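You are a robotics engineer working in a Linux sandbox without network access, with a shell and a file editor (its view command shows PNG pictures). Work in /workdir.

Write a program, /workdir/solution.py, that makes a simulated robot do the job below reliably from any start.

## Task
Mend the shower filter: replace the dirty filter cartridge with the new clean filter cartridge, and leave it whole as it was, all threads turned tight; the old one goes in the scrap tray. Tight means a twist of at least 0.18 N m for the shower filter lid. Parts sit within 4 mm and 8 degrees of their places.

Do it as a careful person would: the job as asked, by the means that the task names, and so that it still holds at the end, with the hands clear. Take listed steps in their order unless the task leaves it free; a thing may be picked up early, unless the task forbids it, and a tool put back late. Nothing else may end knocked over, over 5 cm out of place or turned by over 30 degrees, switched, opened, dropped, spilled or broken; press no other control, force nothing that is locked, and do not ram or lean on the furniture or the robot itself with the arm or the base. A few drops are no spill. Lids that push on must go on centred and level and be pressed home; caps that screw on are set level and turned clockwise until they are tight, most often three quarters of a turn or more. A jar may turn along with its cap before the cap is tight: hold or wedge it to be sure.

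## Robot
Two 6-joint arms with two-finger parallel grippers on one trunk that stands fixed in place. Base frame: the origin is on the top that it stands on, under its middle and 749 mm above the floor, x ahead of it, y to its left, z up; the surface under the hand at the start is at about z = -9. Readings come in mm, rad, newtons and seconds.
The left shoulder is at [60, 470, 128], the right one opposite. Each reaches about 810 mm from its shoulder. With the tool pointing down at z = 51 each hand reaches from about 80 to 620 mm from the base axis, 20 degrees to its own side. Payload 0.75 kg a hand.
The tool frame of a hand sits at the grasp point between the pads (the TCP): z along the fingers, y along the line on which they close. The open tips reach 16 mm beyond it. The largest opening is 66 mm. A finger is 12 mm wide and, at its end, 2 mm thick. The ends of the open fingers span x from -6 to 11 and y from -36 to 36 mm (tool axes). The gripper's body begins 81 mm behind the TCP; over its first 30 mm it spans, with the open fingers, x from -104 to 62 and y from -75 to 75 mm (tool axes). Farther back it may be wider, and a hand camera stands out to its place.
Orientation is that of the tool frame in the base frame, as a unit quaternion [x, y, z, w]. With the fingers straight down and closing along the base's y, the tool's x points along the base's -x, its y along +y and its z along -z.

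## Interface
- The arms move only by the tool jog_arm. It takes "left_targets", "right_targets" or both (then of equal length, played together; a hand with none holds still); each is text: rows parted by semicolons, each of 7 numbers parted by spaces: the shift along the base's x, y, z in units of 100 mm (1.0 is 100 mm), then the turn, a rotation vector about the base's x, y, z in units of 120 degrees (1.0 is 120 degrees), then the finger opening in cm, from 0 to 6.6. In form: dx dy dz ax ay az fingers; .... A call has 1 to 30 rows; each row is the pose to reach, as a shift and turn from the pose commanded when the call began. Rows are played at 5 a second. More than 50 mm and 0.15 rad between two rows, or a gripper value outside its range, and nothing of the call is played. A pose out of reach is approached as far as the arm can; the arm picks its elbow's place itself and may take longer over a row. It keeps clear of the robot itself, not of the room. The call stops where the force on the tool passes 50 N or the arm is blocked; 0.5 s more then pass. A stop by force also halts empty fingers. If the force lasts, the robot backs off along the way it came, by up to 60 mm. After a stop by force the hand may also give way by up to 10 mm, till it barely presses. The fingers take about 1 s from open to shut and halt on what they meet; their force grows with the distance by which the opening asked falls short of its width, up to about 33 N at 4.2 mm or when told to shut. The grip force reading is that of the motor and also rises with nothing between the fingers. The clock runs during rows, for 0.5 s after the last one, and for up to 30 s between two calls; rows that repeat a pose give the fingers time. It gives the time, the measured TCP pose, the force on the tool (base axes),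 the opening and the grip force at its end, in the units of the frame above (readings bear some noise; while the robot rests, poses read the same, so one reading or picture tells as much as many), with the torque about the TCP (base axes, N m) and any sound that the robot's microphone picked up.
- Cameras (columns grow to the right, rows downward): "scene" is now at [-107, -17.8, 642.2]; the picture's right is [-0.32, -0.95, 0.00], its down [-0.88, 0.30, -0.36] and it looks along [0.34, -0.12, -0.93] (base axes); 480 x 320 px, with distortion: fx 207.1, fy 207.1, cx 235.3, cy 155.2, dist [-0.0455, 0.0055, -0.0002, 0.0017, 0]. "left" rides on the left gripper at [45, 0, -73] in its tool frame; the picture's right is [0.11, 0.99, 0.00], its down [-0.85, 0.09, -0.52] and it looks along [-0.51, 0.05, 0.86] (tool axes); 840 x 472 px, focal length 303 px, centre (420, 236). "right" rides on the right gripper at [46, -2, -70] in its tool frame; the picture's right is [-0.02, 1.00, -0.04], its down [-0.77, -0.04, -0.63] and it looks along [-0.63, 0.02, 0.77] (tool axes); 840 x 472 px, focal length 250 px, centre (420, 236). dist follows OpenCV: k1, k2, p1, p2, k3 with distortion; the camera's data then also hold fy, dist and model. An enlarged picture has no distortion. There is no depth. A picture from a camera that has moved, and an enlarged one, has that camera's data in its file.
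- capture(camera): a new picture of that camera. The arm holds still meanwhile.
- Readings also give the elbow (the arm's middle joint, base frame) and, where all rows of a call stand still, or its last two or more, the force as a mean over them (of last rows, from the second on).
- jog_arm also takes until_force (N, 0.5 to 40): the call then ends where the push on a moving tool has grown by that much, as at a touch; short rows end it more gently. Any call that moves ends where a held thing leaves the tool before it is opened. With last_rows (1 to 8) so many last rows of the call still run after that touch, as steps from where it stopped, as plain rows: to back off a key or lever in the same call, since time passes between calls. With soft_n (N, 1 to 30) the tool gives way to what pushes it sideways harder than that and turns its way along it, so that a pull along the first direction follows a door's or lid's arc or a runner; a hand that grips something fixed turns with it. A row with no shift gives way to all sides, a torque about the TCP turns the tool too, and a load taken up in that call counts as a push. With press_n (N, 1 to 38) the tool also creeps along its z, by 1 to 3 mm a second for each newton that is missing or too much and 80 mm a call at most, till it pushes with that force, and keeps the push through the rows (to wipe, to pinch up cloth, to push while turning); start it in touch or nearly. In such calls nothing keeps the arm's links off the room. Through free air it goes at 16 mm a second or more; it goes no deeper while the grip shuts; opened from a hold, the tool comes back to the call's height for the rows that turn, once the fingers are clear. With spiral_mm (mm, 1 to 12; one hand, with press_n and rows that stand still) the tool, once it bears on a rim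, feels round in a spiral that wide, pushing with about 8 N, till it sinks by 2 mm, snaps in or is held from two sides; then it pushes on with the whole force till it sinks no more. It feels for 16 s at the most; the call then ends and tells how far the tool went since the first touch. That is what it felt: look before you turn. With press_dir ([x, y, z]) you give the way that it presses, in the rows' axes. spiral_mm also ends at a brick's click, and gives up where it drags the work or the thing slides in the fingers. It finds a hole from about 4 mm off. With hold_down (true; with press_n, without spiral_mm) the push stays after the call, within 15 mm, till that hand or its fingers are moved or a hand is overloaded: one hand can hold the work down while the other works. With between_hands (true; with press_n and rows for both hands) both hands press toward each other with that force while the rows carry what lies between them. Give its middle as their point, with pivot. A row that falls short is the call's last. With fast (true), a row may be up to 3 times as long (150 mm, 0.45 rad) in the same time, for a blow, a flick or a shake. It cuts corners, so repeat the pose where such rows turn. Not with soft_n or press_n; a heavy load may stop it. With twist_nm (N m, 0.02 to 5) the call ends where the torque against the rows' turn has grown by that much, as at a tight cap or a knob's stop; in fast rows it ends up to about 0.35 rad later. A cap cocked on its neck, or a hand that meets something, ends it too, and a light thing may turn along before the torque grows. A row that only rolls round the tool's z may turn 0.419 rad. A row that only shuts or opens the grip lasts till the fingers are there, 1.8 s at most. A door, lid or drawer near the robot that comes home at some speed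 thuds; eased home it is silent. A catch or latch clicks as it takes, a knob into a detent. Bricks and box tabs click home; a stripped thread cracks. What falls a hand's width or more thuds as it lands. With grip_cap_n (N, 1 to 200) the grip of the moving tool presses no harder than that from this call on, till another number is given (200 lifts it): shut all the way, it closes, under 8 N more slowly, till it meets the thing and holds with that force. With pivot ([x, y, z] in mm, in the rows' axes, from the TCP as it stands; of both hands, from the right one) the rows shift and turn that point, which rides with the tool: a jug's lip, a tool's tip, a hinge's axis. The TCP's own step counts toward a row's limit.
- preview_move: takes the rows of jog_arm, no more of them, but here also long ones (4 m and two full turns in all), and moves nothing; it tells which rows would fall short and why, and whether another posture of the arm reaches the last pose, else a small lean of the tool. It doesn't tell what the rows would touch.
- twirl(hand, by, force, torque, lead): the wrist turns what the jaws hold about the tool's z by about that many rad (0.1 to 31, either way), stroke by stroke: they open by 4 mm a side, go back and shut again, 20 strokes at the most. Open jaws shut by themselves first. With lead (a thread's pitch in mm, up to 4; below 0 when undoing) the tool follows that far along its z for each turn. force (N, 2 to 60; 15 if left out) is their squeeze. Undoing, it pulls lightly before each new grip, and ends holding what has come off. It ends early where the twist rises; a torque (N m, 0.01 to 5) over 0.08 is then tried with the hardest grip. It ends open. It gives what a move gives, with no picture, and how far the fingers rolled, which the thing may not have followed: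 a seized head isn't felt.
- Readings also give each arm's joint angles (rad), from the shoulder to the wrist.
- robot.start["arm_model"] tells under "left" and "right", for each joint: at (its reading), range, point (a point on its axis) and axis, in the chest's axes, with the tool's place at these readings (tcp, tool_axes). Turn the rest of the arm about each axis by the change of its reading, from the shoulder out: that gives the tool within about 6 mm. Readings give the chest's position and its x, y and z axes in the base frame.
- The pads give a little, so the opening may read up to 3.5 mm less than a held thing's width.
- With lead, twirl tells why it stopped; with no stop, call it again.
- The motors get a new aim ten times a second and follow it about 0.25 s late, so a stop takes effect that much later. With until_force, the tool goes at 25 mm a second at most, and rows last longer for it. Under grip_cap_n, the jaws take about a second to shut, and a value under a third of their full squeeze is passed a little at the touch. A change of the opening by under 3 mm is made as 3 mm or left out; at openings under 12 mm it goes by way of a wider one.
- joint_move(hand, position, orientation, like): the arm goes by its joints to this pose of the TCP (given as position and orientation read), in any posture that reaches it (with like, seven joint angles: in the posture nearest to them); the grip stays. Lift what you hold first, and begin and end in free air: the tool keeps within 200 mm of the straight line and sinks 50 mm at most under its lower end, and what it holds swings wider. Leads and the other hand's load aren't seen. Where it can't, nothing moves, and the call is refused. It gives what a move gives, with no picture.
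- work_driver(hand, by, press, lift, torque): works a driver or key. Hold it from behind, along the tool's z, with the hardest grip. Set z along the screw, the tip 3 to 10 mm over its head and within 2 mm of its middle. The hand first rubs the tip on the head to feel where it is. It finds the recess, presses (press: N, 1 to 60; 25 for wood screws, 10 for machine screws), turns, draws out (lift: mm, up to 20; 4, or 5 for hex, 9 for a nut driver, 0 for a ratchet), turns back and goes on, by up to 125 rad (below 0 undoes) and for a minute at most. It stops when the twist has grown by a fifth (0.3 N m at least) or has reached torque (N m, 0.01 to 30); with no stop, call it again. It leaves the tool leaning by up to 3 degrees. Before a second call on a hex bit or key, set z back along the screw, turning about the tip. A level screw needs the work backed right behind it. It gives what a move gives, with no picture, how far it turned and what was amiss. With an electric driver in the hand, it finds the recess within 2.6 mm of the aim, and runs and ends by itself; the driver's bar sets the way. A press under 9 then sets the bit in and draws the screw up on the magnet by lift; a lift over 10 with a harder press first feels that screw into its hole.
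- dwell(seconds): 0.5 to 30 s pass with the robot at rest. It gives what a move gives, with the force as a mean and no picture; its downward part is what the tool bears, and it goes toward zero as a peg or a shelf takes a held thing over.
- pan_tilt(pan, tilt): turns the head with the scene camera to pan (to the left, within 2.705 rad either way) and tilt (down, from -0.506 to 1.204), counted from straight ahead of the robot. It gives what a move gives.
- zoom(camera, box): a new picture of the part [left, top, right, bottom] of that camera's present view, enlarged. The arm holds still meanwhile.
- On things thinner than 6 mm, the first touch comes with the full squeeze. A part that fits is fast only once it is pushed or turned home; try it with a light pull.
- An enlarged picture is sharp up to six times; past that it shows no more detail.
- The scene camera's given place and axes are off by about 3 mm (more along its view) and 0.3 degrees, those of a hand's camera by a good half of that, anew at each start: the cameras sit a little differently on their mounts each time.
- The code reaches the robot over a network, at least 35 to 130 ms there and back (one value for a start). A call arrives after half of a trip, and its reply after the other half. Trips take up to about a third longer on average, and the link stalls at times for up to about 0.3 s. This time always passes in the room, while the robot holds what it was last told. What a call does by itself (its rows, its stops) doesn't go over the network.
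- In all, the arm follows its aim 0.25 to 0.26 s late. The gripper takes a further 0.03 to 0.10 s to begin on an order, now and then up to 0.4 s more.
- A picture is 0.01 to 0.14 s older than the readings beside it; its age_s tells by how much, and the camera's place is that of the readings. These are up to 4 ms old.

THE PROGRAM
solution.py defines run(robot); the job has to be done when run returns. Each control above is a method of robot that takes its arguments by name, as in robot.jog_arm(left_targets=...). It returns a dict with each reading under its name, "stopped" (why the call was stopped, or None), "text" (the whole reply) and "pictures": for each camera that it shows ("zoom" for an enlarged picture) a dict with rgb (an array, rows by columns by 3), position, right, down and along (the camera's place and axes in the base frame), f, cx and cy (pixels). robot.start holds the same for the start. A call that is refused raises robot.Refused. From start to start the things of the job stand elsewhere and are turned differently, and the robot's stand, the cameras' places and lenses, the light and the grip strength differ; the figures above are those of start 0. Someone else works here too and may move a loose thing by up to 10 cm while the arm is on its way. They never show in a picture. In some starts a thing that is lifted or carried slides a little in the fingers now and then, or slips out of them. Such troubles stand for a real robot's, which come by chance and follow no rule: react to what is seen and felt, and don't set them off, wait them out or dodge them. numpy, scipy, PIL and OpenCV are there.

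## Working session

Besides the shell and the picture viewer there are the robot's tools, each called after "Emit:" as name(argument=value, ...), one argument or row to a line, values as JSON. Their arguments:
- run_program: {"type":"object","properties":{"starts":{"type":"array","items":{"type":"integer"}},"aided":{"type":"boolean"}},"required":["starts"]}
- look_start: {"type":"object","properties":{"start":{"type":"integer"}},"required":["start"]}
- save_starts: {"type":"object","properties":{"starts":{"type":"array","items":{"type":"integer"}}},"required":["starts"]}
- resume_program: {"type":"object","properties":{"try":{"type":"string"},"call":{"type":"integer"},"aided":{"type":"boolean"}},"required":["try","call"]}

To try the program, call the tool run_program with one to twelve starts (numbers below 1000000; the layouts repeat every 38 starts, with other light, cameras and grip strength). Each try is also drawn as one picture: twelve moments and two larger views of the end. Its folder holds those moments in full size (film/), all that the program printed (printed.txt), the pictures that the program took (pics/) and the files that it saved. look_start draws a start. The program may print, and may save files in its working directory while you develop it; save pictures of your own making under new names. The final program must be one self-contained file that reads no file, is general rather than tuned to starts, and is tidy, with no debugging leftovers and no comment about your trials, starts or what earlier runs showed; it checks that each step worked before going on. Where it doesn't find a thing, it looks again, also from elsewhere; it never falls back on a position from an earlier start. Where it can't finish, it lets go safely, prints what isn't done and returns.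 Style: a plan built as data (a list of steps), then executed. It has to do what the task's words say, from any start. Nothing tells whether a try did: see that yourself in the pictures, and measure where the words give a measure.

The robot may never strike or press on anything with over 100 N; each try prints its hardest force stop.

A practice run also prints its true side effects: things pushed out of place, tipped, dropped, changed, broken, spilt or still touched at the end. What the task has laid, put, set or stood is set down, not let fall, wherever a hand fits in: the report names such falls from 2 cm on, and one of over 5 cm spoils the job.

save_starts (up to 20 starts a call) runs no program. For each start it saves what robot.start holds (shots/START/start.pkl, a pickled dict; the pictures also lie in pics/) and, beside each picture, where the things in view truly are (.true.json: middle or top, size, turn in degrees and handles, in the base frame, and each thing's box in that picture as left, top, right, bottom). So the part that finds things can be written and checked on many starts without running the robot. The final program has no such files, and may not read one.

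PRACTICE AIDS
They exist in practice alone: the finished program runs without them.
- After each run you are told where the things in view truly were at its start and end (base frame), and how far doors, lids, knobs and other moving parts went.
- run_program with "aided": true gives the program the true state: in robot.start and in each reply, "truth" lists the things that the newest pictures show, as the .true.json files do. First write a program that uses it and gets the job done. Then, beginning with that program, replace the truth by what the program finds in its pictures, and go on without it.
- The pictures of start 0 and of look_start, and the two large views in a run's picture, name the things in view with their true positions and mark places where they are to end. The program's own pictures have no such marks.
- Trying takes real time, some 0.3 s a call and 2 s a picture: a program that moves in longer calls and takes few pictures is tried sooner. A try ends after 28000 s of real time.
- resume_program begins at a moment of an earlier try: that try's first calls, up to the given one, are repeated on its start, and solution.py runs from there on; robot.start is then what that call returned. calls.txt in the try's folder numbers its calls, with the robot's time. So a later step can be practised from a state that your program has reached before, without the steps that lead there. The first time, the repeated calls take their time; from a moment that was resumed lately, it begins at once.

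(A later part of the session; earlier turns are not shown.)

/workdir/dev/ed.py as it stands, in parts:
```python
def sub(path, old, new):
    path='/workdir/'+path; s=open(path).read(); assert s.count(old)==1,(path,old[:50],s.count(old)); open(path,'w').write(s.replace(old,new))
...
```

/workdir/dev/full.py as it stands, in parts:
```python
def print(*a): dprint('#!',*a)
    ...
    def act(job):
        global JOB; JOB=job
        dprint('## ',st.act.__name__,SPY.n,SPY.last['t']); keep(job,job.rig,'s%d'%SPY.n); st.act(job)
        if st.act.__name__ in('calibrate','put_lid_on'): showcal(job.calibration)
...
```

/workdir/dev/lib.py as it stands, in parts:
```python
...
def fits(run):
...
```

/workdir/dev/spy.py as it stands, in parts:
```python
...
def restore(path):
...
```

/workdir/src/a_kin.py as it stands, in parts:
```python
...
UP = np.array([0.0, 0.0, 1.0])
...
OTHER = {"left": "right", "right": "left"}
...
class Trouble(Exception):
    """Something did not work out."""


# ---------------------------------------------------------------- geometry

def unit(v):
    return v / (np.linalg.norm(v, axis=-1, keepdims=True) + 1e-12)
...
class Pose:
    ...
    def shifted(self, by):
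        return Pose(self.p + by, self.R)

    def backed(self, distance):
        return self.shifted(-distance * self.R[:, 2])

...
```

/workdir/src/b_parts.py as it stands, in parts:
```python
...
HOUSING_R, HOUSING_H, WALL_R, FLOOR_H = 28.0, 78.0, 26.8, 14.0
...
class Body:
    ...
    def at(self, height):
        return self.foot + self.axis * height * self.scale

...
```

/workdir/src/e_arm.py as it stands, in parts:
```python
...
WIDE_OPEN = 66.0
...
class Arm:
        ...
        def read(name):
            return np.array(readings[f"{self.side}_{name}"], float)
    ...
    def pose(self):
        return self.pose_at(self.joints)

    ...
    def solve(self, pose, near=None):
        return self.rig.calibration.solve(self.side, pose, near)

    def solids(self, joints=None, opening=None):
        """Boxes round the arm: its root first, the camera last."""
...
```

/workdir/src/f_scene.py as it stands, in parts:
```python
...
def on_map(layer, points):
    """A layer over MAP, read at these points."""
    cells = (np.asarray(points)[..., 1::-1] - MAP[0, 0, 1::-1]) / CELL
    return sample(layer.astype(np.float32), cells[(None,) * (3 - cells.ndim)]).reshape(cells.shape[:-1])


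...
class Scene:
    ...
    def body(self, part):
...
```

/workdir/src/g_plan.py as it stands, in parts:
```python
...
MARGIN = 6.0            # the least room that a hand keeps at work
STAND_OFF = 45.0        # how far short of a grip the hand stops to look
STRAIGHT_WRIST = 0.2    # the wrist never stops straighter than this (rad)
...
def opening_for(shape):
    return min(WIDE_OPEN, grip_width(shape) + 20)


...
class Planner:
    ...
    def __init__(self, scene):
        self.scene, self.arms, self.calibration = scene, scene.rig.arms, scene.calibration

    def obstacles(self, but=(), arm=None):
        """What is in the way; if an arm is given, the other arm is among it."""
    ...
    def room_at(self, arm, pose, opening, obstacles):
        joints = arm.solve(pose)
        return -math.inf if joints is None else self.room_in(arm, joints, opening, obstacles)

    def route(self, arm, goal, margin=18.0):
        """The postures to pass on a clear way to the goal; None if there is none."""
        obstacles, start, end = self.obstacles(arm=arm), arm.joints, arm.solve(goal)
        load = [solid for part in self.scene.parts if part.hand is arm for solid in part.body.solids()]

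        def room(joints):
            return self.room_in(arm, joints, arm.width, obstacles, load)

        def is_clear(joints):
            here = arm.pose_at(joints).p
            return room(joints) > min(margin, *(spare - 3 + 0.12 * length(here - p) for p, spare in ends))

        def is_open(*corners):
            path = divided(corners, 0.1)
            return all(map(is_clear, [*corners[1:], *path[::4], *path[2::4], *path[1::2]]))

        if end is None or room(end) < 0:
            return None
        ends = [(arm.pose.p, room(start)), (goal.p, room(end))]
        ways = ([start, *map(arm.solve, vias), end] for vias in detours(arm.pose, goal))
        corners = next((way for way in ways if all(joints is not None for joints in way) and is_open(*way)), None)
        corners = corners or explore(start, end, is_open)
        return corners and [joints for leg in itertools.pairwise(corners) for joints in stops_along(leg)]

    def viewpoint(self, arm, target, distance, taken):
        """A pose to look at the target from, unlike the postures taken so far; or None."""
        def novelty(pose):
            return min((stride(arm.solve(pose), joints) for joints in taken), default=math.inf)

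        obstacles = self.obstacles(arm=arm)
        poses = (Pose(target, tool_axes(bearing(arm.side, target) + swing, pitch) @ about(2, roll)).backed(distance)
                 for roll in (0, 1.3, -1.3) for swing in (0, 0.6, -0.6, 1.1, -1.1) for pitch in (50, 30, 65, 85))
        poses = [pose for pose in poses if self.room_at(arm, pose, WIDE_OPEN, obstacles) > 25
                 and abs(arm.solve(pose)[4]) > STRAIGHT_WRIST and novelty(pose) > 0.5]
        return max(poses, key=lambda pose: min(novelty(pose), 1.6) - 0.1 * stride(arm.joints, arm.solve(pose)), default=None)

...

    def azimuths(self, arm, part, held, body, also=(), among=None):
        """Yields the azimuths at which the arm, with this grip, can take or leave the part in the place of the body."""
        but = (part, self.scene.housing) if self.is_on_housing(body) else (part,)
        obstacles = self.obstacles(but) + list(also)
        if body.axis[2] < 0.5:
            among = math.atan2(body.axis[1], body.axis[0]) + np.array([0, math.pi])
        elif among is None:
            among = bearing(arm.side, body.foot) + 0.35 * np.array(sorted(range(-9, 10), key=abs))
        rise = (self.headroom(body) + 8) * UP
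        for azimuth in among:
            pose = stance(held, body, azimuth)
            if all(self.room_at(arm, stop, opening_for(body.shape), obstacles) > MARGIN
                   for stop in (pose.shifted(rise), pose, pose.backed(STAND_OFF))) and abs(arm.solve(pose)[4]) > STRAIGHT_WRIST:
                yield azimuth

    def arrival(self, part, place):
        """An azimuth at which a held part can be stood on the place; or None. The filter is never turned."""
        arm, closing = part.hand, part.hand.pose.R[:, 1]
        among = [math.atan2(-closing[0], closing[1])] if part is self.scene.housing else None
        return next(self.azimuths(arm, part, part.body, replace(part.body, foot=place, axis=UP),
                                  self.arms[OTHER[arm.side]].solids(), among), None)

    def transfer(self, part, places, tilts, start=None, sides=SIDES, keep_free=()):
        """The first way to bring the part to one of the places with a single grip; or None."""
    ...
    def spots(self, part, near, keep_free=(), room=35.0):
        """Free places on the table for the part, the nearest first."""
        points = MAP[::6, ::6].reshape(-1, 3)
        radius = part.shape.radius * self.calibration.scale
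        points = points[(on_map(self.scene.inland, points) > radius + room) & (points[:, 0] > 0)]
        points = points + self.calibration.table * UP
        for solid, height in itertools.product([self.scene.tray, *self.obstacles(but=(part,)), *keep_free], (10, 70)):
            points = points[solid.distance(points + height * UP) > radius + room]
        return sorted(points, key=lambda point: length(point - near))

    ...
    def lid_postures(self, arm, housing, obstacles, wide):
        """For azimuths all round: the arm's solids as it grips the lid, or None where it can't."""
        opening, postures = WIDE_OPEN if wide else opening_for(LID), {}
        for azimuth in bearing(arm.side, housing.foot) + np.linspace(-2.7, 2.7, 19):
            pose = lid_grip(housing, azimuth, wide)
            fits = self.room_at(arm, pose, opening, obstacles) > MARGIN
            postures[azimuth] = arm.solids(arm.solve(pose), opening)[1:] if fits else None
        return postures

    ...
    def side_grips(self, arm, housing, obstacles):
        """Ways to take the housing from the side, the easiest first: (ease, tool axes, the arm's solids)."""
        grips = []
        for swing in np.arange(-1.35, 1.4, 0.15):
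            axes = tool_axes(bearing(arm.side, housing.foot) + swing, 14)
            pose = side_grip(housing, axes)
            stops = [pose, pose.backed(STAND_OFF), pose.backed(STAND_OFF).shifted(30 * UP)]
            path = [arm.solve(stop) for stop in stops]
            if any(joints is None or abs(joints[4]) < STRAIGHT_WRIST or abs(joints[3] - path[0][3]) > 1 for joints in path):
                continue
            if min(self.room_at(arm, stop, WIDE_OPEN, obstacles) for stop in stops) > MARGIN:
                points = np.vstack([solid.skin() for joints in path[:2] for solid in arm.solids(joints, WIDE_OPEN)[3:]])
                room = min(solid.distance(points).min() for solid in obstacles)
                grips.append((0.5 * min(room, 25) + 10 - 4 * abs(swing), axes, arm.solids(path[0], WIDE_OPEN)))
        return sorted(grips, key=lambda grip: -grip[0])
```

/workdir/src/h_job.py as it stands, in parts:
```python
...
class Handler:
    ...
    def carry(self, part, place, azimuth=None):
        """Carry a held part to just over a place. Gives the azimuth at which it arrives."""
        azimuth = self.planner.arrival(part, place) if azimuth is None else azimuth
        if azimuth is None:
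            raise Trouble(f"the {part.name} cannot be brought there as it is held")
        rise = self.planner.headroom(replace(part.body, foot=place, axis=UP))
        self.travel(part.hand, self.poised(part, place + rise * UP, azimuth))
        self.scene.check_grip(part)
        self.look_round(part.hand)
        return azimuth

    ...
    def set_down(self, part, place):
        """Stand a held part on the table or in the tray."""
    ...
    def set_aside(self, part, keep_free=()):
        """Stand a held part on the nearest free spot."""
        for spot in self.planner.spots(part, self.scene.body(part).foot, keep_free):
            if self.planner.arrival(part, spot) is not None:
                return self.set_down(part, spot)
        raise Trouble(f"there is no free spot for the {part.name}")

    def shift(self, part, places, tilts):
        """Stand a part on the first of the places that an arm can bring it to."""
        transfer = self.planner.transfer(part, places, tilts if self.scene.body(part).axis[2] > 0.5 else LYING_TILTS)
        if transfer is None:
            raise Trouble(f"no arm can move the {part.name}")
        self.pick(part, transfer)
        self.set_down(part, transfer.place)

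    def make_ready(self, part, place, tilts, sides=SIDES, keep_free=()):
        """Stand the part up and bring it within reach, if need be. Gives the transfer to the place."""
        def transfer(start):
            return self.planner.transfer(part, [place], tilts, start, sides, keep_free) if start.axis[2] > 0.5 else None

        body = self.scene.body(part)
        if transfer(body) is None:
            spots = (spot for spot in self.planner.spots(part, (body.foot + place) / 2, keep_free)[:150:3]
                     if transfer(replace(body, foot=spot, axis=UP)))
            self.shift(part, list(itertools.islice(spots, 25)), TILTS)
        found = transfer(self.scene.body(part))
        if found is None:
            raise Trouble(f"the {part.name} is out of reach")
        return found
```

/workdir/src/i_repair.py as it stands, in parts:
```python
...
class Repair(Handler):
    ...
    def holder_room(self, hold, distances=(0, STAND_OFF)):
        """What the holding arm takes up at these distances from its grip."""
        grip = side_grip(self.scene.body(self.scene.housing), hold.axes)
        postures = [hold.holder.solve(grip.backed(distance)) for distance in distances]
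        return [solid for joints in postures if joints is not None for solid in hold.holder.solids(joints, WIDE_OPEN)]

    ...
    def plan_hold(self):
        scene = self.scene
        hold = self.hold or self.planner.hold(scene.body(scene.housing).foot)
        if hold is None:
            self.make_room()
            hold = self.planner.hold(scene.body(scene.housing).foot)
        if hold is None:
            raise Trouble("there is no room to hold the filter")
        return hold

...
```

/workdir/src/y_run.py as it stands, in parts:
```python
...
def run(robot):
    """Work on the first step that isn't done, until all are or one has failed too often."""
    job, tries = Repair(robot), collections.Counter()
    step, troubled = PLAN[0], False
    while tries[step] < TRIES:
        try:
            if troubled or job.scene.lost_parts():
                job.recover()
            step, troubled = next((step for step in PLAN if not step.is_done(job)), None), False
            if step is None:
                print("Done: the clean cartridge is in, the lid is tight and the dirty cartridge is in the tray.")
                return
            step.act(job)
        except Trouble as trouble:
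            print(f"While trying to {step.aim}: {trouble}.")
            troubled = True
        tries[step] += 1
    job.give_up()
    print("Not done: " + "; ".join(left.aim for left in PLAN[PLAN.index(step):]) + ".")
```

```bash
cd /workdir && cat src/f_scene.py
```

```text
# --------------------------------------------------------------- the scene

ROBOT_BODY = [Solid.rod((0, 0, -20), (0, 0, 20), 57), Solid.rod((0, 0, 20), (-80, 0, 380), 28),
              *(Solid.box(BASE, (-120, 155), (sign * 365, sign * 575), (-20, 25)) for sign in (-1, 1)),
              *(Solid.rod((60, sign * 470, 25), (60, sign * 470, 165), 85) for sign in (-1, 1))]
CELL = 3.0
MAP = lattice(np.arange(-120, 520, CELL), np.arange(-480, 480, CELL))
WORKSPACE = lattice((-80, 480), (-400, 400))
TRAY_FLOOR, TRAY_RIM = 4.0, 32.0
GOOD_FIT, SURE_FIT = 0.38, 0.58
STRAY = 100.0   # how far a thing may have been moved


def on_map(layer, points):
    """A layer over MAP, read at these points."""
    cells = (np.asarray(points)[..., 1::-1] - MAP[0, 0, 1::-1]) / CELL
    return sample(layer.astype(np.float32), cells[(None,) * (3 - cells.ndim)]).reshape(cells.shape[:-1])


def biggest_patch(mask, worth=True):
    labels = cv2.connectedComponents(mask.astype(np.uint8))[1]
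    return mask & (labels == np.bincount(labels[mask & worth], minlength=1).argmax())


def broad_parts(mask, width):
    disc = cv2.getStructuringElement(cv2.MORPH_ELLIPSE, (int(width / CELL) | 1,) * 2)
    return cv2.morphologyEx(mask.astype(np.uint8), cv2.MORPH_OPEN, disc) > 0


@dataclass(eq=False)
class Part:
    """A part and its whereabouts: at a site, in the housing, lying, in a hand, or unknown."""
    name: str
    shape: Shape
    fitted: bool = False    # it sits in or on the housing
    raised: float = 0.0     # height of its foot over the table, at scale 1
    site: slice = None      # the calibration's site where it stands
    body: Body = None       # how it lies, or how it sits in the tool's frame
    hand: Arm = None
    zone: Solid = None      # where it may be, while it is lost

    @property
    def known(self):
        return self.fitted or self.site is not None or self.body is not None


class Scene:
    """What is where, as the cameras show it."""

    def __init__(self, rig):
        self.rig, self.calibration = rig, rig.calibration
        self.housing = Part("filter", CLOSED_FILTER)
        self.lid = Part("lid", LID, True, LID_SEAT)
        self.dirty = Part("dirty cartridge", CARTRIDGE, True, FLOOR_H)
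        self.clean = Part("clean cartridge", CARTRIDGE)
        self.parts = (self.housing, self.clean, self.dirty, self.lid)
        self.inland = None      # over MAP: the distance to the end of the free table top
        self.tray = None
        self.boards = []

    def body(self, part):
        if not self.whole(part).known:
            raise Trouble(f"the {self.whole(part).name} has to be found again")
        if part.body is not None:
            return part.body.moved(part.hand.pose) if part.hand else part.body
        body = self.calibration.standing(part.shape, self.whole(part).site, part.raised)
        if part.shape is CLOSED_FILTER:
            return replace(body, play=(self.lid.raised - LID_SEAT) * body.scale)
        return body

    def whole(self, part):
        return self.housing if part.fitted else part

    def note(self, part, fitted=False, raised=0.0, site=None, body=None, hand=None):
        """Record a part's new whereabouts."""
        part.fitted, part.raised, part.site, part.body, part.hand = fitted, raised, site, body, hand
        self.housing.shape = (CLOSED_FILTER if self.lid.fitted else
                              OPEN_FILTER if self.clean.fitted or self.dirty.fitted else EMPTY_HOUSING)

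    def note_standing(self, part, foot):
        self.note(part, raised=TRAY_FLOOR * self.in_tray(foot), site=self.calibration.new_site(foot))

    def lose(self, part):
        body = self.body(part)
        self.note(part)
        part.zone = Solid.rod(body.middle - 500 * UP, body.middle + body.shape.height / 2 * UP, STRAY + body.radius)

    def in_tray(self, point, margin=0.0):
        return bool(self.tray and np.all(np.abs(self.tray.pose.inverse().apply(point))[:2]
                                         < self.tray.half[:2] - margin))

    def ground(self, point):
        """The point of the table or of the tray's floor under this one."""
        return np.r_[point[:2], self.calibration.table + TRAY_FLOOR * self.in_tray(point)]

    def loose_parts(self):
        return [part for part in self.parts if part.known and not (part.fitted or part.hand)]

    def lost_parts(self):
        return [part for part in self.parts if not part.known]

    def solids(self, but=()):
        """Everything that stands on the table, bar the tray."""
        return ROBOT_BODY + self.boards + [solid for part in self.loose_parts() if part not in but
                                           for solid in self.body(part).solids()]

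    def tray_walls(self):
        if self.tray is None:
            return []
        x, y, z = self.tray.half
        return [Solid.box(self.tray.pose, *spans, (-z, z)) for sign in (-1, 1)
                for spans in (((sign * x, sign * (x - 10)), (-y, y)), ((-x, x), (sign * y, sign * (y - 10))))]

    def view(self, camera, points, margin=0.0, of=None):
        """A new picture that knows what may hide the part it is taken of."""
        view = self.rig.picture(camera, points, margin)
        view.to_camera = self.calibration.camera_pose(view).inverse()
        solids = self.solids(but=(of,)) + (self.tray_walls() if of else [])
        for side, arm in self.rig.arms.items():
            solids += arm.solids()[len(LINK_BOXES):-1] if side == camera else arm.solids()
        for part in self.parts:
            solids += self.body(part).solids() if part.hand and part is not of else []
        view.blockers = [solid.moved(view.to_camera) for solid in solids]
        return view

    def glance(self, camera, part, body, reach):
        """Look for the part some `reach` mm around this body. Gives the view and the fit, if it is a good one."""
        view = self.view(camera, [body.foot, body.top], body.radius + reach + 6, part)
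        fit = view.search(body.moved(view.to_camera), reach)
        if fit and fit.quality < SURE_FIT:
            fit = best_fit([fit, view.search(fit.body, 4), view.search(body.moved(view.to_camera), reach + 14)])
        return view, fit if fit and fit.quality > GOOD_FIT else None

    def sight(self, camera, part, unmoved=False):
        """Look at a part near where it should be, and learn from it; tells whether it is there.
        A part known to be unmoved ties this sighting to the one before, which calibrates the more."""
        part, calibration = self.whole(part), self.calibration
        body = self.body(part)
        view, fit = self.glance(camera, part, body, min(60, 8 + 2.5 * calibration.doubt(self.rig.lens(camera), body)))
        if fit is None:
            return False
        if part.body is not None:
            part.body = fit.body.moved(view.to_camera.inverse())
            return True
        sighting = Sighting(camera, view.joints, view.read_pose, fit, part.site, part.raised)
        if not unmoved or calibration.surprise(sighting) > 5:
            sighting.site = calibration.new_site(body.foot)
            if calibration.surprise(sighting) > 9:
                return False
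        part.site = sighting.site
        calibration.add(sighting)
        if part.shape is CLOSED_FILTER and fit.play_sd < 0.7:
            self.lid.raised = LID_SEAT + fit.body.play / fit.body.scale
        return True

    def expect(self, camera, part):
        if not self.sight(camera, part):
            self.lose(self.whole(part))
            raise Trouble(f"the {part.name} is not where it was")

    def check_grip(self, part):
        """Measure how a held part sits in the fingers."""
        arm, body = part.hand, self.body(part)
        if arm.width < 8:
            self.lose(part)
            raise Trouble(f"the {part.name} has left the fingers")
        view = self.view(arm.side, [body.foot, body.top], body.radius + 25, part)
        to_camera = view.to_camera @ arm.pose
        fit = view.refit(part.body, to_camera)
        if fit and fit.quality > GOOD_FIT:
            part.body = fit.body.moved(to_camera.inverse())

    def contrast(self, view, height=0.0):
        """Over MAP: -1 where the bare table shows, 1 where something else does, 0 where nothing shows."""
        points = view.to_camera.apply(MAP + (self.calibration.table + height) * UP)
        shown = view.shows(points)
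        colour = sample(cv2.GaussianBlur(view.rgb, (0, 0), 1.2), view.pixels(points)) + 4
        colour /= colour.sum(2, keepdims=True)
        if self.tray is None:
            table = shown & (np.abs(MAP[..., 0] - 90) < 90) & (np.abs(MAP[..., 1]) < 300)
        else:
            table = shown & (self.inland > 10) & (self.tray.distance(MAP) > 20)
        if table.sum() < 500:
            return np.zeros(shown.shape)
        bare = np.median(colour[table], 0)
        return shown * np.sign(np.linalg.norm(colour - bare, axis=2) - 0.02 - 0.17 * length(bare - 1 / 3))

    def map_table(self, view):
        """Find the table's top, and a board that leans on it."""
        contrast = self.contrast(view)
        bare = biggest_patch(broad_parts(contrast < 0, 15))
        if not bare.any():
            raise Trouble("the table is not in sight")
        hull = cv2.convexHull(np.argwhere(bare.T).astype(np.int32))
        top = cv2.fillConvexPoly(np.zeros(bare.shape, np.uint8), hull, 1) > 0
        covered = broad_parts(contrast > 0, 80)
        labels = cv2.connectedComponents(covered.astype(np.uint8))[1]
        outlying = covered & np.isin(labels, np.flatnonzero(np.bincount(labels[covered], minlength=1) * CELL ** 2 > 3e4))
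        outlying |= covered & np.isin(labels, labels[-1])
        board = biggest_patch(outlying, top)
        self.boards = []
        if broad_parts(board & top, 45).any():
            rim = MAP[board & (cv2.dilate(bare.astype(np.uint8), np.ones((5, 5))) > 0)]
            normals = np.array([heading(angle) for angle in np.radians(np.arange(360))])
            depths = rim @ normals.T - np.percentile(MAP[board][::7] @ normals.T, 2, axis=0)
            best = (np.abs(depths) < 8).sum(0).argmax()
            foot = rim[np.abs(depths[:, best]) < 8]
            frame = Pose(foot.mean(0) + self.calibration.table * UP, about(2, math.radians(best)))
            ends = (foot - frame.p) @ frame.R[:, 1]
            leaning = Pose(frame.p, frame.R @ about(1, math.radians(28)))
            self.boards = [Solid.box(leaning, (-4, 170), (ends.min() - 40, ends.max() + 40), (0, 340))]
            top &= ~board
        self.inland = CELL * cv2.distanceTransform(np.pad(top, 1).astype(np.uint8), cv2.DIST_L2, 5)[1:-1, 1:-1]

    def find_tray(self, view):
        """Lay a rectangle on what is not bare table; tells whether the tray was seen."""
        signs = np.minimum(self.contrast(view), self.contrast(view, TRAY_RIM - 4)) * (self.inland > 0) - 0.1
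        sizes = ([np.round(2 * self.tray.half[:2] / CELL).astype(int)] if self.tray else
                 [(a, b) for a in range(39, 64, 2) for b in range(33, a + 1, 2) if b > 0.7 * a])
        sheet = lattice(*[np.arange(-480, 480, CELL)] * 2)
        best = (-math.inf,)
        for yaw in np.radians(np.arange(0, 180, 4)):
            points = Pose(WORKSPACE.mean((0, 1)), about(2, yaw)).apply(sheet)
            turned = on_map(signs, points)
            for size in sizes:
                sums = cv2.boxFilter(turned, -1, (int(size[1]), int(size[0])), normalize=False)
                if sums.max() > best[0]:
                    best = sums.max(), size, yaw, points.reshape(-1, 3)[sums.argmax()]
        score, size, yaw, middle = best
        if score < (0.3 if self.tray else 0.65) * size[0] * size[1]:
            return False
        level = (self.calibration.table + TRAY_RIM / 2) * UP
        self.tray = Solid(Pose(middle + level, about(2, yaw)), np.r_[np.array(size) * CELL, TRAY_RIM] / 2)
        return True

    def tray_has_moved(self, view):
        """Whether bare table shows where the tray stood."""
        inside = replace(self.tray, half=self.tray.half + 100 * UP).distance(MAP) < -5
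        bare = np.minimum(self.contrast(view), self.contrast(view, TRAY_RIM - 4)) < 0
        return broad_parts(bare & inside, 9).sum() > 0.06 * inside.sum()

    def looks_dirty(self, view, body):
        """Whether a cartridge's pleats are brown."""
        facing = unit(np.cross(body.axis, np.cross(body.axis, body.middle))) * body.radius
        points = np.array([[body.at(height) + turn(swing * body.axis) @ facing for height in range(68, 86, 2)]
                           for swing in (-0.6, -0.3, 0, 0.3, 0.6)])
        red, green, blue = sample(view.rgb, view.pixels(points)).mean((0, 1))
        return red > 1.3 * green and red > 1.6 * blue

    def find(self, camera, part):
        """Search the table for a part, standing or lying; tells whether it was found."""
        self.note(part)
        if part is not self.housing and self.housing.site is not None and self.find_in_housing(camera, part):
            return True
        view = self.view(camera, WORKSPACE, of=part)
        edges, others = view.edge_field(1.0 if camera == "scene" else 2.5), self.solids()
        scales = [self.calibration.scale] if self.calibration.sightings else [0.92, 0.97, 1.03, 1.08]
        shifts = lattice(*[np.arange(-21, 22, 3)] * 2).reshape(-1, 3) @ view.to_camera.R.T
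        cells = MAP[::15, ::15][cv2.dilate(self.inland, np.ones((15, 15)))[::15, ::15] > 0]
        lying = [heading(angle) for angle in np.radians(np.arange(0, 180 if part.shape is CARTRIDGE else 360, 10))]
        for axes in ([UP], lying)[:1 if part is self.housing else 2]:
            found = [view.scan(edges, [Body(part.shape, self.ground(cell) + (1 - axis[2]) * scale * part.shape.radius * UP,
                                            axis, scale).moved(view.to_camera)
                                       for axis in axes for scale in scales], shifts) for cell in cells]
            bodies = [body.moved(view.to_camera.inverse()) for score, body in sorted(found, key=lambda f: -f[0])
                      if score > 0.25]
            bodies = [body for body in bodies if on_map(self.inland, body.middle) > 0
                      and min(solid.distance(body.middle[None])[0] for solid in others) > 8]
            if any(self.confirm(camera, part, body) for body in bodies[:3]):
                return True
        return False

    def confirm(self, camera, part, body):
        """Take a close look at what may be the part, and note it if it is."""
        view, fit = self.glance(camera, part, body, 8.0)
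        if fit is None or fit.quality < (GOOD_FIT + SURE_FIT) / 2:
            return False
        if part.shape is CARTRIDGE and self.looks_dirty(view, fit.body) != (part is self.dirty):
            return False
        if body.axis[2] < 0.5:
            self.note(part, body=body)
            return True
        self.calibration.x[Calibration.SCALE] = body.scale
        self.note_standing(part, body.foot)
        if not self.sight(camera, part):
            self.note(part)
        return part.known

    def find_in_housing(self, camera, part):
        """Look whether the part sits in or on the housing, and note how."""
        if self.lid.fitted or part.shape is CARTRIDGE and self.housing.shape is not EMPTY_HOUSING:
            return False
        housing = self.body(self.housing)
        seat = FLOOR_H if part.shape is CARTRIDGE else HOUSING_H - 4
        self.note(part, True, seat)
        view, fit = self.glance(camera, self.housing, self.body(self.housing), 8.0)
        self.note(part)
        view.blockers += [solid.moved(view.to_camera) for solid in housing.solids()]
        view.blockers.append(Solid.rod(housing.foot, housing.at(COLLAR_LOW), housing.radius).moved(view.to_camera))
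        upper = view.search(replace(housing, shape=part.shape, foot=housing.at(seat)).moved(view.to_camera), 16)
        if upper is None or upper.quality < GOOD_FIT:
            return False
        if fit and length(view.pixels(fit.body.top) - view.pixels(upper.body.top)) < 2 * view.f / fit.body.top[2]:
            self.note(part, True, (FLOOR_H if part.shape is CARTRIDGE else LID_SEAT) + fit.body.play / housing.scale)
        else:
            self.note(part, body=upper.body.moved(view.to_camera.inverse()))
        return True

    def review(self):
        """Look whether things are where they were, and follow those that are not.
        Gives solids at the places that have changed."""
        view, tray, changed = self.view("scene", WORKSPACE), self.tray, []
        if self.tray_has_moved(view) and self.find_tray(view) and self.tray.pose.gap(tray.pose)[0] > 8:
            changed += [tray, self.tray]
        arms = [solid for arm in self.rig.arms.values() for solid in arm.solids()]
        edges = view.edge_field(1.0)
        shifts = lattice(*[np.arange(-4, 5, 2)] * 2).reshape(-1, 3) @ view.to_camera.R.T
        for part in self.loose_parts():
            view.blockers = [solid.moved(view.to_camera) for solid in arms + self.solids(but=(part,))]
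            body = self.body(part).moved(view.to_camera)
            shown = view.shows(body.outline(ORIGIN)[0]).mean()
            if shown > 0.8 and view.scan(edges, [body], shifts)[0] < 0.3 and not self.sight("scene", part):
                changed += self.body(part).solids()
                self.lose(part)
                if self.find("scene", part):
                    changed += self.body(part).solids()
        return changed
```

```bash
cd /workdir && cat src/c_view.py; cat dev/st.py dev/rep.py dev/ed.py dev/pl3.py; grep '^#' runs/040_start18/out.txt | cut -c1-160 | head -50
```

```text
# ------------------------------------------------------------------ vision

def sample(image, pixels):
    """The image at pixel positions (rows by columns by 2); zero outside it."""
    return cv2.remap(image, np.clip(pixels, -9, 9999).astype(np.float32), None, cv2.INTER_LINEAR)


@dataclass
class Fit:
    """A body fitted to a picture, in the camera's frame."""
    body: Body
    weight: np.ndarray  # whitens an error in (middle, axis)
    quality: float      # share of its outline that lies on edges
    play_sd: float


def best_fit(fits):
    return max(filter(None, fits), key=lambda fit: fit.quality, default=None)


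class View:
    """An undistorted picture. Points and bodies are given in its camera's frame."""

    def __init__(self, picture, camera, joints=None):
        self.rgb = picture["rgb"].astype(np.float32)
        self.f = picture["f"]
        self.centre = np.array([picture["cx"], picture["cy"]])
        self.size = np.array(self.rgb.shape[1::-1])
        self.camera, self.joints = camera, joints
        self.read_pose = Pose(np.array(picture["position"], float), Rotation.from_matrix(
            np.column_stack([picture[k] for k in ("right", "down", "along")])).as_matrix())
        smooth = cv2.GaussianBlur(self.rgb, (0, 0), 1.0)
        self.dx = cv2.Sobel(smooth, -1, 1, 0, scale=0.125)
        self.dy = cv2.Sobel(smooth, -1, 0, 1, scale=0.125)
        self.grain = 1.0 + 2.5 * float(np.median(np.sqrt((self.dx ** 2 + self.dy ** 2).sum(2))))
        self.to_camera = None   # takes the base frame to the camera's
        self.blockers = []      # solids that may hide what is looked for

    def pixels(self, points):
        return self.centre + self.f * points[..., :2] / np.maximum(points[..., 2:], 1.0)

    def rays(self, pixels):
        flat = (np.asarray(pixels, float) - self.centre) / self.f
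        return np.concatenate([flat, np.ones_like(flat[..., :1])], -1)

    def shows(self, points):
        """Which points lie in the picture with nothing in front of them."""
        pixels = self.pixels(points)
        shown = (points[..., 2] > 10) & (pixels > 2).all(-1) & (pixels < self.size - 3).all(-1)
        for solid in self.blockers:
            shown &= ~solid.hides(points)
        return shown

    def trace(self, points, tangents):
        """Pixel positions and normals of edge points."""
        pixels = self.pixels(points)
        along = unit(self.pixels(points + 0.1 * tangents) - pixels)
        return pixels, along[..., ::-1] * [1, -1]

    def edge_field(self, blur):
        """Edge directions as doubled angles, of length near 1 on any clear edge."""
        xx, yy, xy = (self.dx ** 2).sum(2), (self.dy ** 2).sum(2), (self.dx * self.dy).sum(2)
        energy = xx + yy
        norm = 0.5 * (energy + cv2.GaussianBlur(energy, (0, 0), 2.0)) + self.grain ** 2
        return cv2.GaussianBlur(np.dstack([xx - yy, 2 * xy]) / norm[..., None], (0, 0), blur)

    @staticmethod
    def agreement(edges, pixels, normals):
        """How well each row of outline pixels lies along the edge field."""
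        doubled = np.stack([normals[..., 0] ** 2 - normals[..., 1] ** 2,
                            2 * normals[..., 0] * normals[..., 1]], -1)
        return (sample(edges, pixels) * doubled).sum(-1).mean(-1)

    def scan(self, edges, bodies, shifts):
        """Of the bodies, each tried at all the shifts, the one that suits the edge field best, and its score."""
        best = (-math.inf, None)
        for body in bodies:
            points, tangents, _ = body.outline(ORIGIN, 4.0)
            scores = self.agreement(edges, self.pixels(points + shifts[:, None]), self.trace(points, tangents)[1])
            if scores.max() > best[0]:
                best = float(scores.max()), replace(body, foot=body.foot + shifts[scores.argmax()])
        return best

    def search(self, body, reach):
        """The best fit of the body within `reach` mm of where it is given; None if it is out of sight."""
        per_mm = self.f / max(body.middle[2], 30)
        step = max(1.0, 0.5 * per_mm, reach * per_mm / 35)
        edges = self.edge_field(max(1.0, 0.8 * step))
        line = np.arange(-reach * per_mm, reach * per_mm + step, step)
        shifts = lattice(line, line).reshape(-1, 3)[:, :2]
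        shifts = shifts[np.hypot(*shifts.T) <= reach * per_mm + step]
        sight, doubt, starts = unit(body.middle), float(np.clip(0.6 * reach / length(body.middle), 0.025, 0.08)), []
        fars = np.linspace(-doubt, doubt, 1 + 2 * round(doubt / 0.03))
        for far, roll in itertools.product(fars, (0, -0.06, 0.06) if doubt > 0.05 else (0,)):
            tried = body.moved(Pose(far * body.middle, turn(roll * sight)))
            points, tangents, _ = tried.outline(ORIGIN, 3.0)
            shown = self.shows(points) | (reach > 20)
            if shown.sum() >= 20:
                pixels, normals = self.trace(points[shown], tangents[shown])
                scores = self.agreement(edges, pixels + shifts[:, None], normals)
                aim = unit(self.rays(self.pixels(tried.middle) + shifts[scores.argmax()]))
                starts.append((scores.max(), tried.moved(Pose(ORIGIN, turn_onto(sight, aim)))))
        return best_fit(self.fit(start) for _, start in sorted(starts, key=lambda start: -start[0])[:5])

    def refit(self, held, tool):
        """The best fit of a body that may have slid or swung between the pads; it is given in the tool's frame."""
        edges = self.edge_field(2.5)
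        slid = lattice(np.arange(-6, 7, 1.5), np.arange(-6, 16, 3)).reshape(-1, 3)[:, [0, 2, 1]] @ tool.R.T
        starts = [self.scan(edges, [held.moved(tool @ BASE.turned(about(1, angle), PAD))], slid)
                  for angle in np.arange(-30, 31) / 35]
        unmoved = self.fit(held.moved(tool), closely=True)
        fits = [self.fit(start) for _, start in sorted(starts, key=lambda start: -start[0])[:4]]
        return max(filter(None, [unmoved, *fits]), key=lambda fit: fit.quality + 0.06 * (fit is unmoved), default=None)

    def nearest_edges(self, pixels, normals, reach):
        """For each outline pixel: the offset to the edge along its normal, and that edge's clarity."""
        offsets = np.arange(-math.ceil(2 * reach) - 2, math.ceil(2 * reach) + 3) * 0.5
        probes = pixels[:, None] + normals[:, None] * offsets[:, None]
        dx, dy = sample(self.dx, probes), sample(self.dy, probes)
        nx, ny = normals[:, None, :1], normals[:, None, 1:]
        slope = np.linalg.norm(dx * nx + dy * ny, axis=2)
        askew = np.linalg.norm(dx * ny - dy * nx, axis=2)[:, 1:-1]
        before, here, after = slope[:, :-2], slope[:, 1:-1], slope[:, 2:]
        peak = (here >= before) & (here > after) & (here > 1.5 * askew)
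        merit = peak * here / (here + 3 * self.grain) * np.exp(-(offsets[1:-1] / reach) ** 2)
        pick = np.arange(len(pixels)), merit.argmax(1)
        bend = np.minimum(before[pick] - 2 * here[pick] + after[pick], -1e-6)
        found = offsets[1:-1][pick[1]] + 0.25 * np.clip((before[pick] - after[pick]) / bend, -1, 1)
        return found, peak[pick] * here[pick] ** 2 / (here[pick] ** 2 + self.grain ** 2)

    def fit(self, body, closely=False):
        """Draw the body's outline onto the edges near it; None if too little of it is in sight."""
        first = body
        px = max(1.0, 0.3 * self.f / length(body.middle))
        prior = 1 / np.array([25, 25, 25, 0.09, 0.09, 1.5]) ** 2
        for reach in px * np.array([7, 7, 5, 4, 3, 2.5, 2, 2, 2][3 * closely:]):
            points, tangents, loose = body.outline(ORIGIN)
            pixels, normals = self.trace(points, tangents)
            in_sight = self.shows(points)
            if in_sight.sum() < 40:
                return None
            miss, clarity = self.nearest_edges(pixels, normals, reach)
            trust = in_sight * clarity / (1 + (miss / (0.4 * reach)) ** 2) / (1.5 * px) ** 2
            pull = np.c_[self.f * normals, -((pixels - self.centre) * normals).sum(1)] / points[:, 2:]
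            leans = np.array(across(body.axis))
            jacobian = np.c_[pull, np.cross(points - body.middle, pull) @ np.cross(body.axis, leans).T,
                             loose * (pull @ body.axis)]
            information = jacobian.T @ (jacobian * trust[:, None])
            drift = np.r_[body.middle - first.middle, leans @ (body.axis - first.axis), body.play - first.play]
            step = np.linalg.solve(information + np.diag(prior), jacobian.T @ (trust * miss) - prior * drift)
            axis = unit(body.axis + step[3:5] @ leans)
            foot = body.middle + step[:3] - axis * body.scale * body.shape.height / 2
            body = replace(body, foot=foot, axis=axis, play=body.play + step[5])
        spread = np.linalg.inv(information + np.diag(prior * [1, 1, 1, 0, 0, 1] + [0, 0, 0, 9, 9, 0]))
        floor = np.diag([0.3, 0.3, 0.3, 0.007, 0.007]) ** 2
        floor[:3, :3] += np.outer(body.middle, body.middle) * 0.006 ** 2
        whiten = np.linalg.inv(np.linalg.cholesky(spread[:5, :5] + floor))
        quality = (clarity * (np.abs(miss) < 1.2 * px))[in_sight].sum() / max(in_sight.sum(), 0.4 * len(points))
        return Fit(body, np.c_[whiten[:, :3], whiten[:, 3:] @ leans], float(quality), math.sqrt(spread[5, 5]))


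exec(open('/workdir/dev/lib.py').read())
import time
_s=open('/workdir/dev/spy.py').read(); exec(_s[_s.index('def restore'):_s.index('def hook')])
import sys,glob,re
for pat in sys.argv[1:]:
  for d in sorted(glob.glob(f'/workdir/runs/{pat}*'),key=lambda d:(d.split('_')[0],int(d.split('start')[1]))):
    L=open(d+'/out.txt').read().split('\n'); o=[]
    for l in L:
        if l.startswith('# hold') and l[7:8]+l[-3:] not in o: o.append(l[7:8]+l[-3:])
        elif l.startswith('# pick'): w=l.split(); o.append(w[2][:3]+w[-3][0].upper()+w[-1])
        elif l.startswith('# resists'): o.append(('W' if 'wide True' in l else 'T')+l.split()[2])
        elif l.startswith('# released'): o.append(l.split()[-1].split('~')[0])
        elif l.startswith('# review MOVED'): o.append('MOVED')
        elif l.startswith('# find') and 'False' in l: o.append('NOFIND')
        elif l.startswith('# comes_off False'): o.append('STUCK')
        elif l.startswith('#! While'): o.append('\n   !%s %s'%(n,l.split(': ',1)[1][:110]))
        elif l.startswith('#! Done'): o.append('DONE')
        elif l.startswith('#!'): o.append('\n   '+l[:60])
        elif l.startswith('#='): o.append(l[9:])
        elif 'Error' in l: o.append(l)
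        elif re.match(r'  \d+ ',l):
            n=l.split()[0]
            if 'EXTRA' in l: o.append('\n   X%s %s'%(n,l[l.index('EXTRA')+6:][:100]))
        elif l.startswith(' sight') and 'False' in l: o.append('nosee'+n)
    print(d.split('/')[-1],*o)
def sub(path, old, new):
    path='/workdir/'+path; s=open(path).read(); assert s.count(old)==1,(path,old[:50],s.count(old)); open(path,'w').write(s.replace(old,new))
def cut(path, a, b, new):
    path='/workdir/'+path; s=open(path).read(); i=s.index(a); j=s.index(b,i) if b else len(s); open(path,'w').write(s[:i]+new+s[j:])
_s=open('/workdir/dev/pl1.py').read(); exec(_s[:_s.index('for n in sorted(D)')])
for n in sorted(D):
    rig,S,P=world(n); o=[]
    for a in rig.arms.values(): a.joints=a.solve(Handler.rest_pose(a))
    for side,arm in rig.arms.items():
        L=''; q0=arm.joints; T=[]
        while len(T)<5:
            pose=P.viewpoint(arm,S.body(S.housing).middle,135 if T else 180,T)
            if not pose: break
            r=P.route(arm,pose,30); L+=f'{int(math.degrees(math.asin(-pose.R[2,2]))/10+.01)}{"" if r else "!"}'; arm.joints=arm.solve(pose); T.append(arm.joints)
        o.append(L); arm.joints=q0
    print(n,*o,end=' | ')
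##  survey 0 0.0
# find scene filter True err [0.  1.5 2.4]
# find scene clean cartridge True err [-0.8 -0.2  1.2]
##  calibrate 12 3.5
# table -6.9~3.0 scale 0.981 l [-1.6  0.5 -0.3  3.8 -4.2  7.4]~[0.9 0.3 0.4 0.1 0.4 0.5] r [-0.6  0.3 -0.1  0.4  1.9 -0.7]~[0.6 0.3 0.2 0.1 0.1 0.5]
##  take_lid_off 65 83.0
# hold right range 5.4
# comes_off True
# lower lid 1.3 err [ 2.2 -0.7  1.7]
# released q0.72 pl0.2~0.3
##  scrap_dirty_cartridge 150 189.1
# pick dirty cartridge left tilt 15
# lower dirty cartridge 0.3 err [-1.5 -1.7  0.4]
##  fit_clean_cartridge 179 226.9
# pick clean cartridge left tilt 30
# lower clean cartridge -5.4 err [3.2 0.6 1.1]
# lower clean cartridge -0.5 err [2.5 0.6 0.2]
##  put_lid_on 207 261.2
#! While trying to set the lid level on its thread: no arm can move the lid.
##  put_lid_on 213 270.6
#! While trying to set the lid level on its thread: no arm can move the lid.
##  put_lid_on 214 270.6
#! While trying to set the lid level on its thread: no arm can move the lid.
##  put_lid_on 215 270.6
#! While trying to set the lid level on its thread: no arm can move the lid.
##  put_lid_on 216 270.6
#! While trying to set the lid level on its thread: no arm can move the lid.
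##  put_lid_on 217 270.6
#! While trying to set the lid level on its thread: no arm can move the lid.
##  put_lid_on 218 270.6
#! While trying to set the lid level on its thread: no arm can move the lid.
##  put_lid_on 219 270.6
#! While trying to set the lid level on its thread: no arm can move the lid.
#! Not done: set the lid level on its thread; turn the lid tight; stand the filter back where it was; clear the hands and look the work over.
#= calls 219 t 270.6 cpu 62
```

```bash
cd /workdir && cat > /tmp/e1.py <<'EOF'
import sys; sys.path.insert(0,'dev')
from ed import *
sub('src/a_kin.py','''    """Something did not work out."""
''','''    """Something did not work out."""


class NoRoom(Trouble):
    """No posture or place keeps as clear of things as is wanted."""
''')
sub('src/g_plan.py','''        self.scene, self.arms, self.calibration = scene, scene.rig.arms, scene.calibration
''','''        self.scene, self.arms, self.calibration = scene, scene.rig.arms, scene.calibration
        self.caution = 1.0      # the share of the usual margins that is kept
''')
sub('src/g_plan.py','''    def route(self, arm, goal, margin=18.0):''','''    def fits(self, arm, poses, opening, obstacles, margin=MARGIN):
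        return all(self.room_at(arm, pose, opening, obstacles) > margin * self.caution for pose in poses)

    def route(self, arm, goal, margin=18.0):''')
sub('src/g_plan.py','''        poses = [pose for pose in poses if self.room_at(arm, pose, WIDE_OPEN, obstacles) > 25
''','''        poses = [pose for pose in poses if self.fits(arm, [pose], WIDE_OPEN, obstacles, 25)
''')
sub('src/g_plan.py','''    def azimuths(self, arm, part, held, body, also=(), among=None):''','''    def azimuths(self, arm, part, held, body, also=(), among=None, margin=MARGIN):''')
sub('src/g_plan.py','''            if all(self.room_at(arm, stop, opening_for(body.shape), obstacles) > MARGIN
                   for stop in (pose.shifted(rise), pose, pose.backed(STAND_OFF))) and abs(arm.solve(pose)[4]) > STRAIGHT_WRIST:
''','''            stops = pose.shifted(rise), pose, pose.backed(STAND_OFF)
            if self.fits(arm, stops, opening_for(body.shape), obstacles, margin) and abs(arm.solve(pose)[4]) > STRAIGHT_WRIST:
''')
sub('src/g_plan.py','''    def arrival(self, part, place):''','''    def arrival(self, part, place, margin=MARGIN):''')
sub('src/g_plan.py','''self.arms[OTHER[arm.side]].solids(), among), None)''','''self.arms[OTHER[arm.side]].solids(), among, margin), None)''')
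sub('src/g_plan.py','''        radius = part.shape.radius * self.calibration.scale
        points = points[(on_map(self.scene.inland, points) > radius + room) & (points[:, 0] > 0)]
''','''        radius = part.shape.radius * self.calibration.scale + room * self.caution
        points = points[(on_map(self.scene.inland, points) > radius) & (points[:, 0] > 0)]
''')
sub('src/g_plan.py','''(points + height * UP) > radius + room]''','''(points + height * UP) > radius]''')
sub('src/g_plan.py','''            fits = self.room_at(arm, pose, opening, obstacles) > MARGIN
''','''            fits = self.fits(arm, [pose], opening, obstacles)
''')
sub('src/g_plan.py','''            if min(self.room_at(arm, stop, WIDE_OPEN, obstacles) for stop in stops) > MARGIN:''','''            if self.fits(arm, stops, WIDE_OPEN, obstacles):''')
sub('src/h_job.py','''            raise Trouble(f"the {part.name} cannot be brought there as it is held")''','''            raise NoRoom(f"the {part.name} cannot be brought there as it is held")''')
sub('src/h_job.py','''            if self.planner.arrival(part, spot) is not None:
                return self.set_down(part, spot)
        raise Trouble(''','''            if self.planner.arrival(part, spot, 2 * MARGIN) is not None:
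                return self.set_down(part, spot)
        raise NoRoom(''')
sub('src/h_job.py','''raise Trouble(f"no arm can move the {part.name}")''','''raise NoRoom(f"no arm can move the {part.name}")''')
sub('src/h_job.py','''raise Trouble(f"the {part.name} is out of reach")''','''raise NoRoom(f"the {part.name} is out of reach")''')
sub('src/i_repair.py','''raise Trouble("there is no room to hold the filter")''','''raise NoRoom("there is no room to hold the filter")''')
sub('src/y_run.py','''            step.act(job)
        except Trouble as trouble:
            print(f"While trying to {step.aim}: {trouble}.")
            troubled = True
''','''            step.act(job)
            job.planner.caution = 1.0
        except Trouble as trouble:
            print(f"While trying to {step.aim}: {trouble}.")
            troubled = True
            if isinstance(trouble, NoRoom):
                job.planner.caution = max(0.3, 0.65 * job.planner.caution)
''')
EOF
python3 /tmp/e1.py && dev/mk.sh full && cat > /tmp/t18.py <<'EOF'
exec(open('/workdir/dev/st.py').read())
J=restore('runs/040_start18/s207.pkl'); S=J.scene; P=J.planner
for c in (1,.65,.42,.3):
    P.caution=c
    hold=P.hold(S.body(S.housing).foot); kf=J.holder_room(hold,(0,))
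    t=P.transfer(S.lid,[S.body(S.housing).at(HOUSING_H)],(0,),None,(hold.turner.side,),kf)
    print(c,hold.turner.side,t and (t.azimuth,),len(P.spots(S.lid,S.body(S.lid).foot,kf)))
print(S.body(S.housing).foot,S.body(S.lid).foot,S.tray.pose.p)
EOF
python3 /tmp/t18.py
```

```text
1 left (np.float64(-1.4887412856791982),) 124
0.65 left (np.float64(-1.4887412856791982),) 183
0.42 left (np.float64(-1.4887412856791982),) 231
0.3 left (np.float64(-1.4887412856791982),) 256
[  9.87 165.6   -6.25] [167.52 236.81  -5.7 ] [138.09 -98.92  10.88]
```

Emit:
run_program(
  starts=[18,27],
  aided=true,
)

```text
start 18: the program ran to its end; ended at 213 s after 166 calls; force stops 0; side effects: none; picture: runs/041_start18/film.png
truly, at the start (base frame, mm): shower filter housing middle [8.0, 162.0, 31.0], turned 135.0 degrees; clean filter cartridge middle [0.0, 321.0, 40.0], turned -19.0 degrees; shower filter lid middle [8.0, 162.0, 95.0], turned -176.0 degrees; scrap tray top [135.0, -98.0, -3.0], turned 105.0 degrees
truly, at the end (base frame, mm): shower filter housing middle [9.0, 163.0, 31.0], turned 136.0 degrees; clean filter cartridge middle [0.0, 321.0, 40.0], turned -19.0 degrees; shower filter lid middle [9.0, 163.0, 100.0], turned 30.0 degrees; dirty filter cartridge middle [9.0, 163.0, 54.0], turned 136.0 degrees; scrap tray top [135.0, -98.0, -3.0], turned 105.0 degrees

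start 27: the program ran to its end; ended at 629 s after 496 calls; force stops 0; side effects: none; picture: runs/041_start27/film.png
truly, at the start (base frame, mm): shower filter housing middle [84.0, 72.0, 31.0], turned -41.0 degrees; clean filter cartridge middle [109.0, -40.0, 39.0], turned -82.0 degrees; shower filter lid middle [84.0, 72.0, 89.0], turned -41.0 degrees; scrap tray top [41.0, 251.0, -1.0], turned -75.0 degrees; scrap tray middle [41.0, 251.0, 11.0], turned -75.0 degrees; leaflet middle [342.0, 26.0, 120.0], turned -91.0 degrees
truly, at the end (base frame, mm): shower filter housing middle [83.0, 69.0, 31.0], turned -39.0 degrees; clean filter cartridge middle [84.0, 69.0, 52.0], turned -119.0 degrees; shower filter lid middle [83.0, 69.0, 89.0], turned -50.0 degrees; dirty filter cartridge middle [40.0, 253.0, 43.0], turned 170.0 degrees; scrap tray top [41.0, 251.0, -1.0], turned -75.0 degrees; scrap tray middle [41.0, 251.0, 11.0], turned -75.0 degrees; leaflet middle [342.0, 26.0, 120.0], turned -91.0 degrees
```

```bash
cd /workdir && python3 dev/rep.py 041 | uniq -f1 | cut -c1-200; grep -n '^#' runs/041_start18/out.txt | cut -c1-160 | head -20; grep resists runs/041_start27/out.txt
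```

```text
041_start18 r5.4 
   !132 there is no free spot for the lid. 
   !134 the left arm has no clear way. 
   #! Not done: unscrew the lid and stand it aside; put the dir 166 t 212.6 cpu 50
041_start27 filL0 l4.2 STUCK STUCK pl-0.1 dirL15 
   !218 the dirty cartridge cannot be brought there as it is held. dirL15 
   !255 the left arm cannot reach that far. dirL15 cleR0 l3.9 lidR0 T0.38 pl-1.5 filL0 DONE 496 t 627.9 cpu 91
1:##  survey 0 0.0
11:# find scene filter True err [0.  1.5 2.4]
16:# find scene clean cartridge True err [-0.7  0.1  1.2]
18:##  calibrate 12 3.5
94:# table -7.1~3.0 scale 0.981 l [-1.6  0.5 -0.3  3.8 -4.2  7.3]~[0.9 0.3 0.4 0.1 0.4 0.5] r [-0.6  0.3 -0.   0.4  2.  -0.9]~[0.6 0.3 0.1 0.1 0.1 0.4]
95:##  take_lid_off 66 79.7
96:# hold right range 5.4
169:# comes_off True
173:#! While trying to unscrew the lid and stand it aside: there is no free spot for the lid.
177:#! While trying to unscrew the lid and stand it aside: the left arm has no clear way.
181:#! While trying to unscrew the lid and stand it aside: the left arm has no clear way.
185:#! While trying to unscrew the lid and stand it aside: the left arm has no clear way.
189:#! While trying to unscrew the lid and stand it aside: the left arm has no clear way.
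193:#! While trying to unscrew the lid and stand it aside: the left arm has no clear way.
197:#! While trying to unscrew the lid and stand it aside: the left arm has no clear way.
201:#! While trying to unscrew the lid and stand it aside: the left arm has no clear way.
206:# lower lid -3.9 err [ 0.  -1.5  3.1]
208:# lower lid -5.0 err [ 0.1 -0.9  3.1]
210:# lower lid -5.0 err [ 0.1 -1.   3.1]
212:# lower lid -5.2 err [-0.4 -1.1  2.9]
# resists 0.38 wide False idle 0.08 [29, 5, 3, 4, 1, 1, 4, 9, 6, 5, 8, 6, 3, 4, 3, 5, 3, 1, 5, 3, 5, 6, 0, 3, -2, -1, -1, 0, 5, 0, 0, -1, 0, 1, 4, 2, 0, 2, 3, 0, -1, -1, 4, 5, 0, 1, 31, 43, 33, 38, 47]
```

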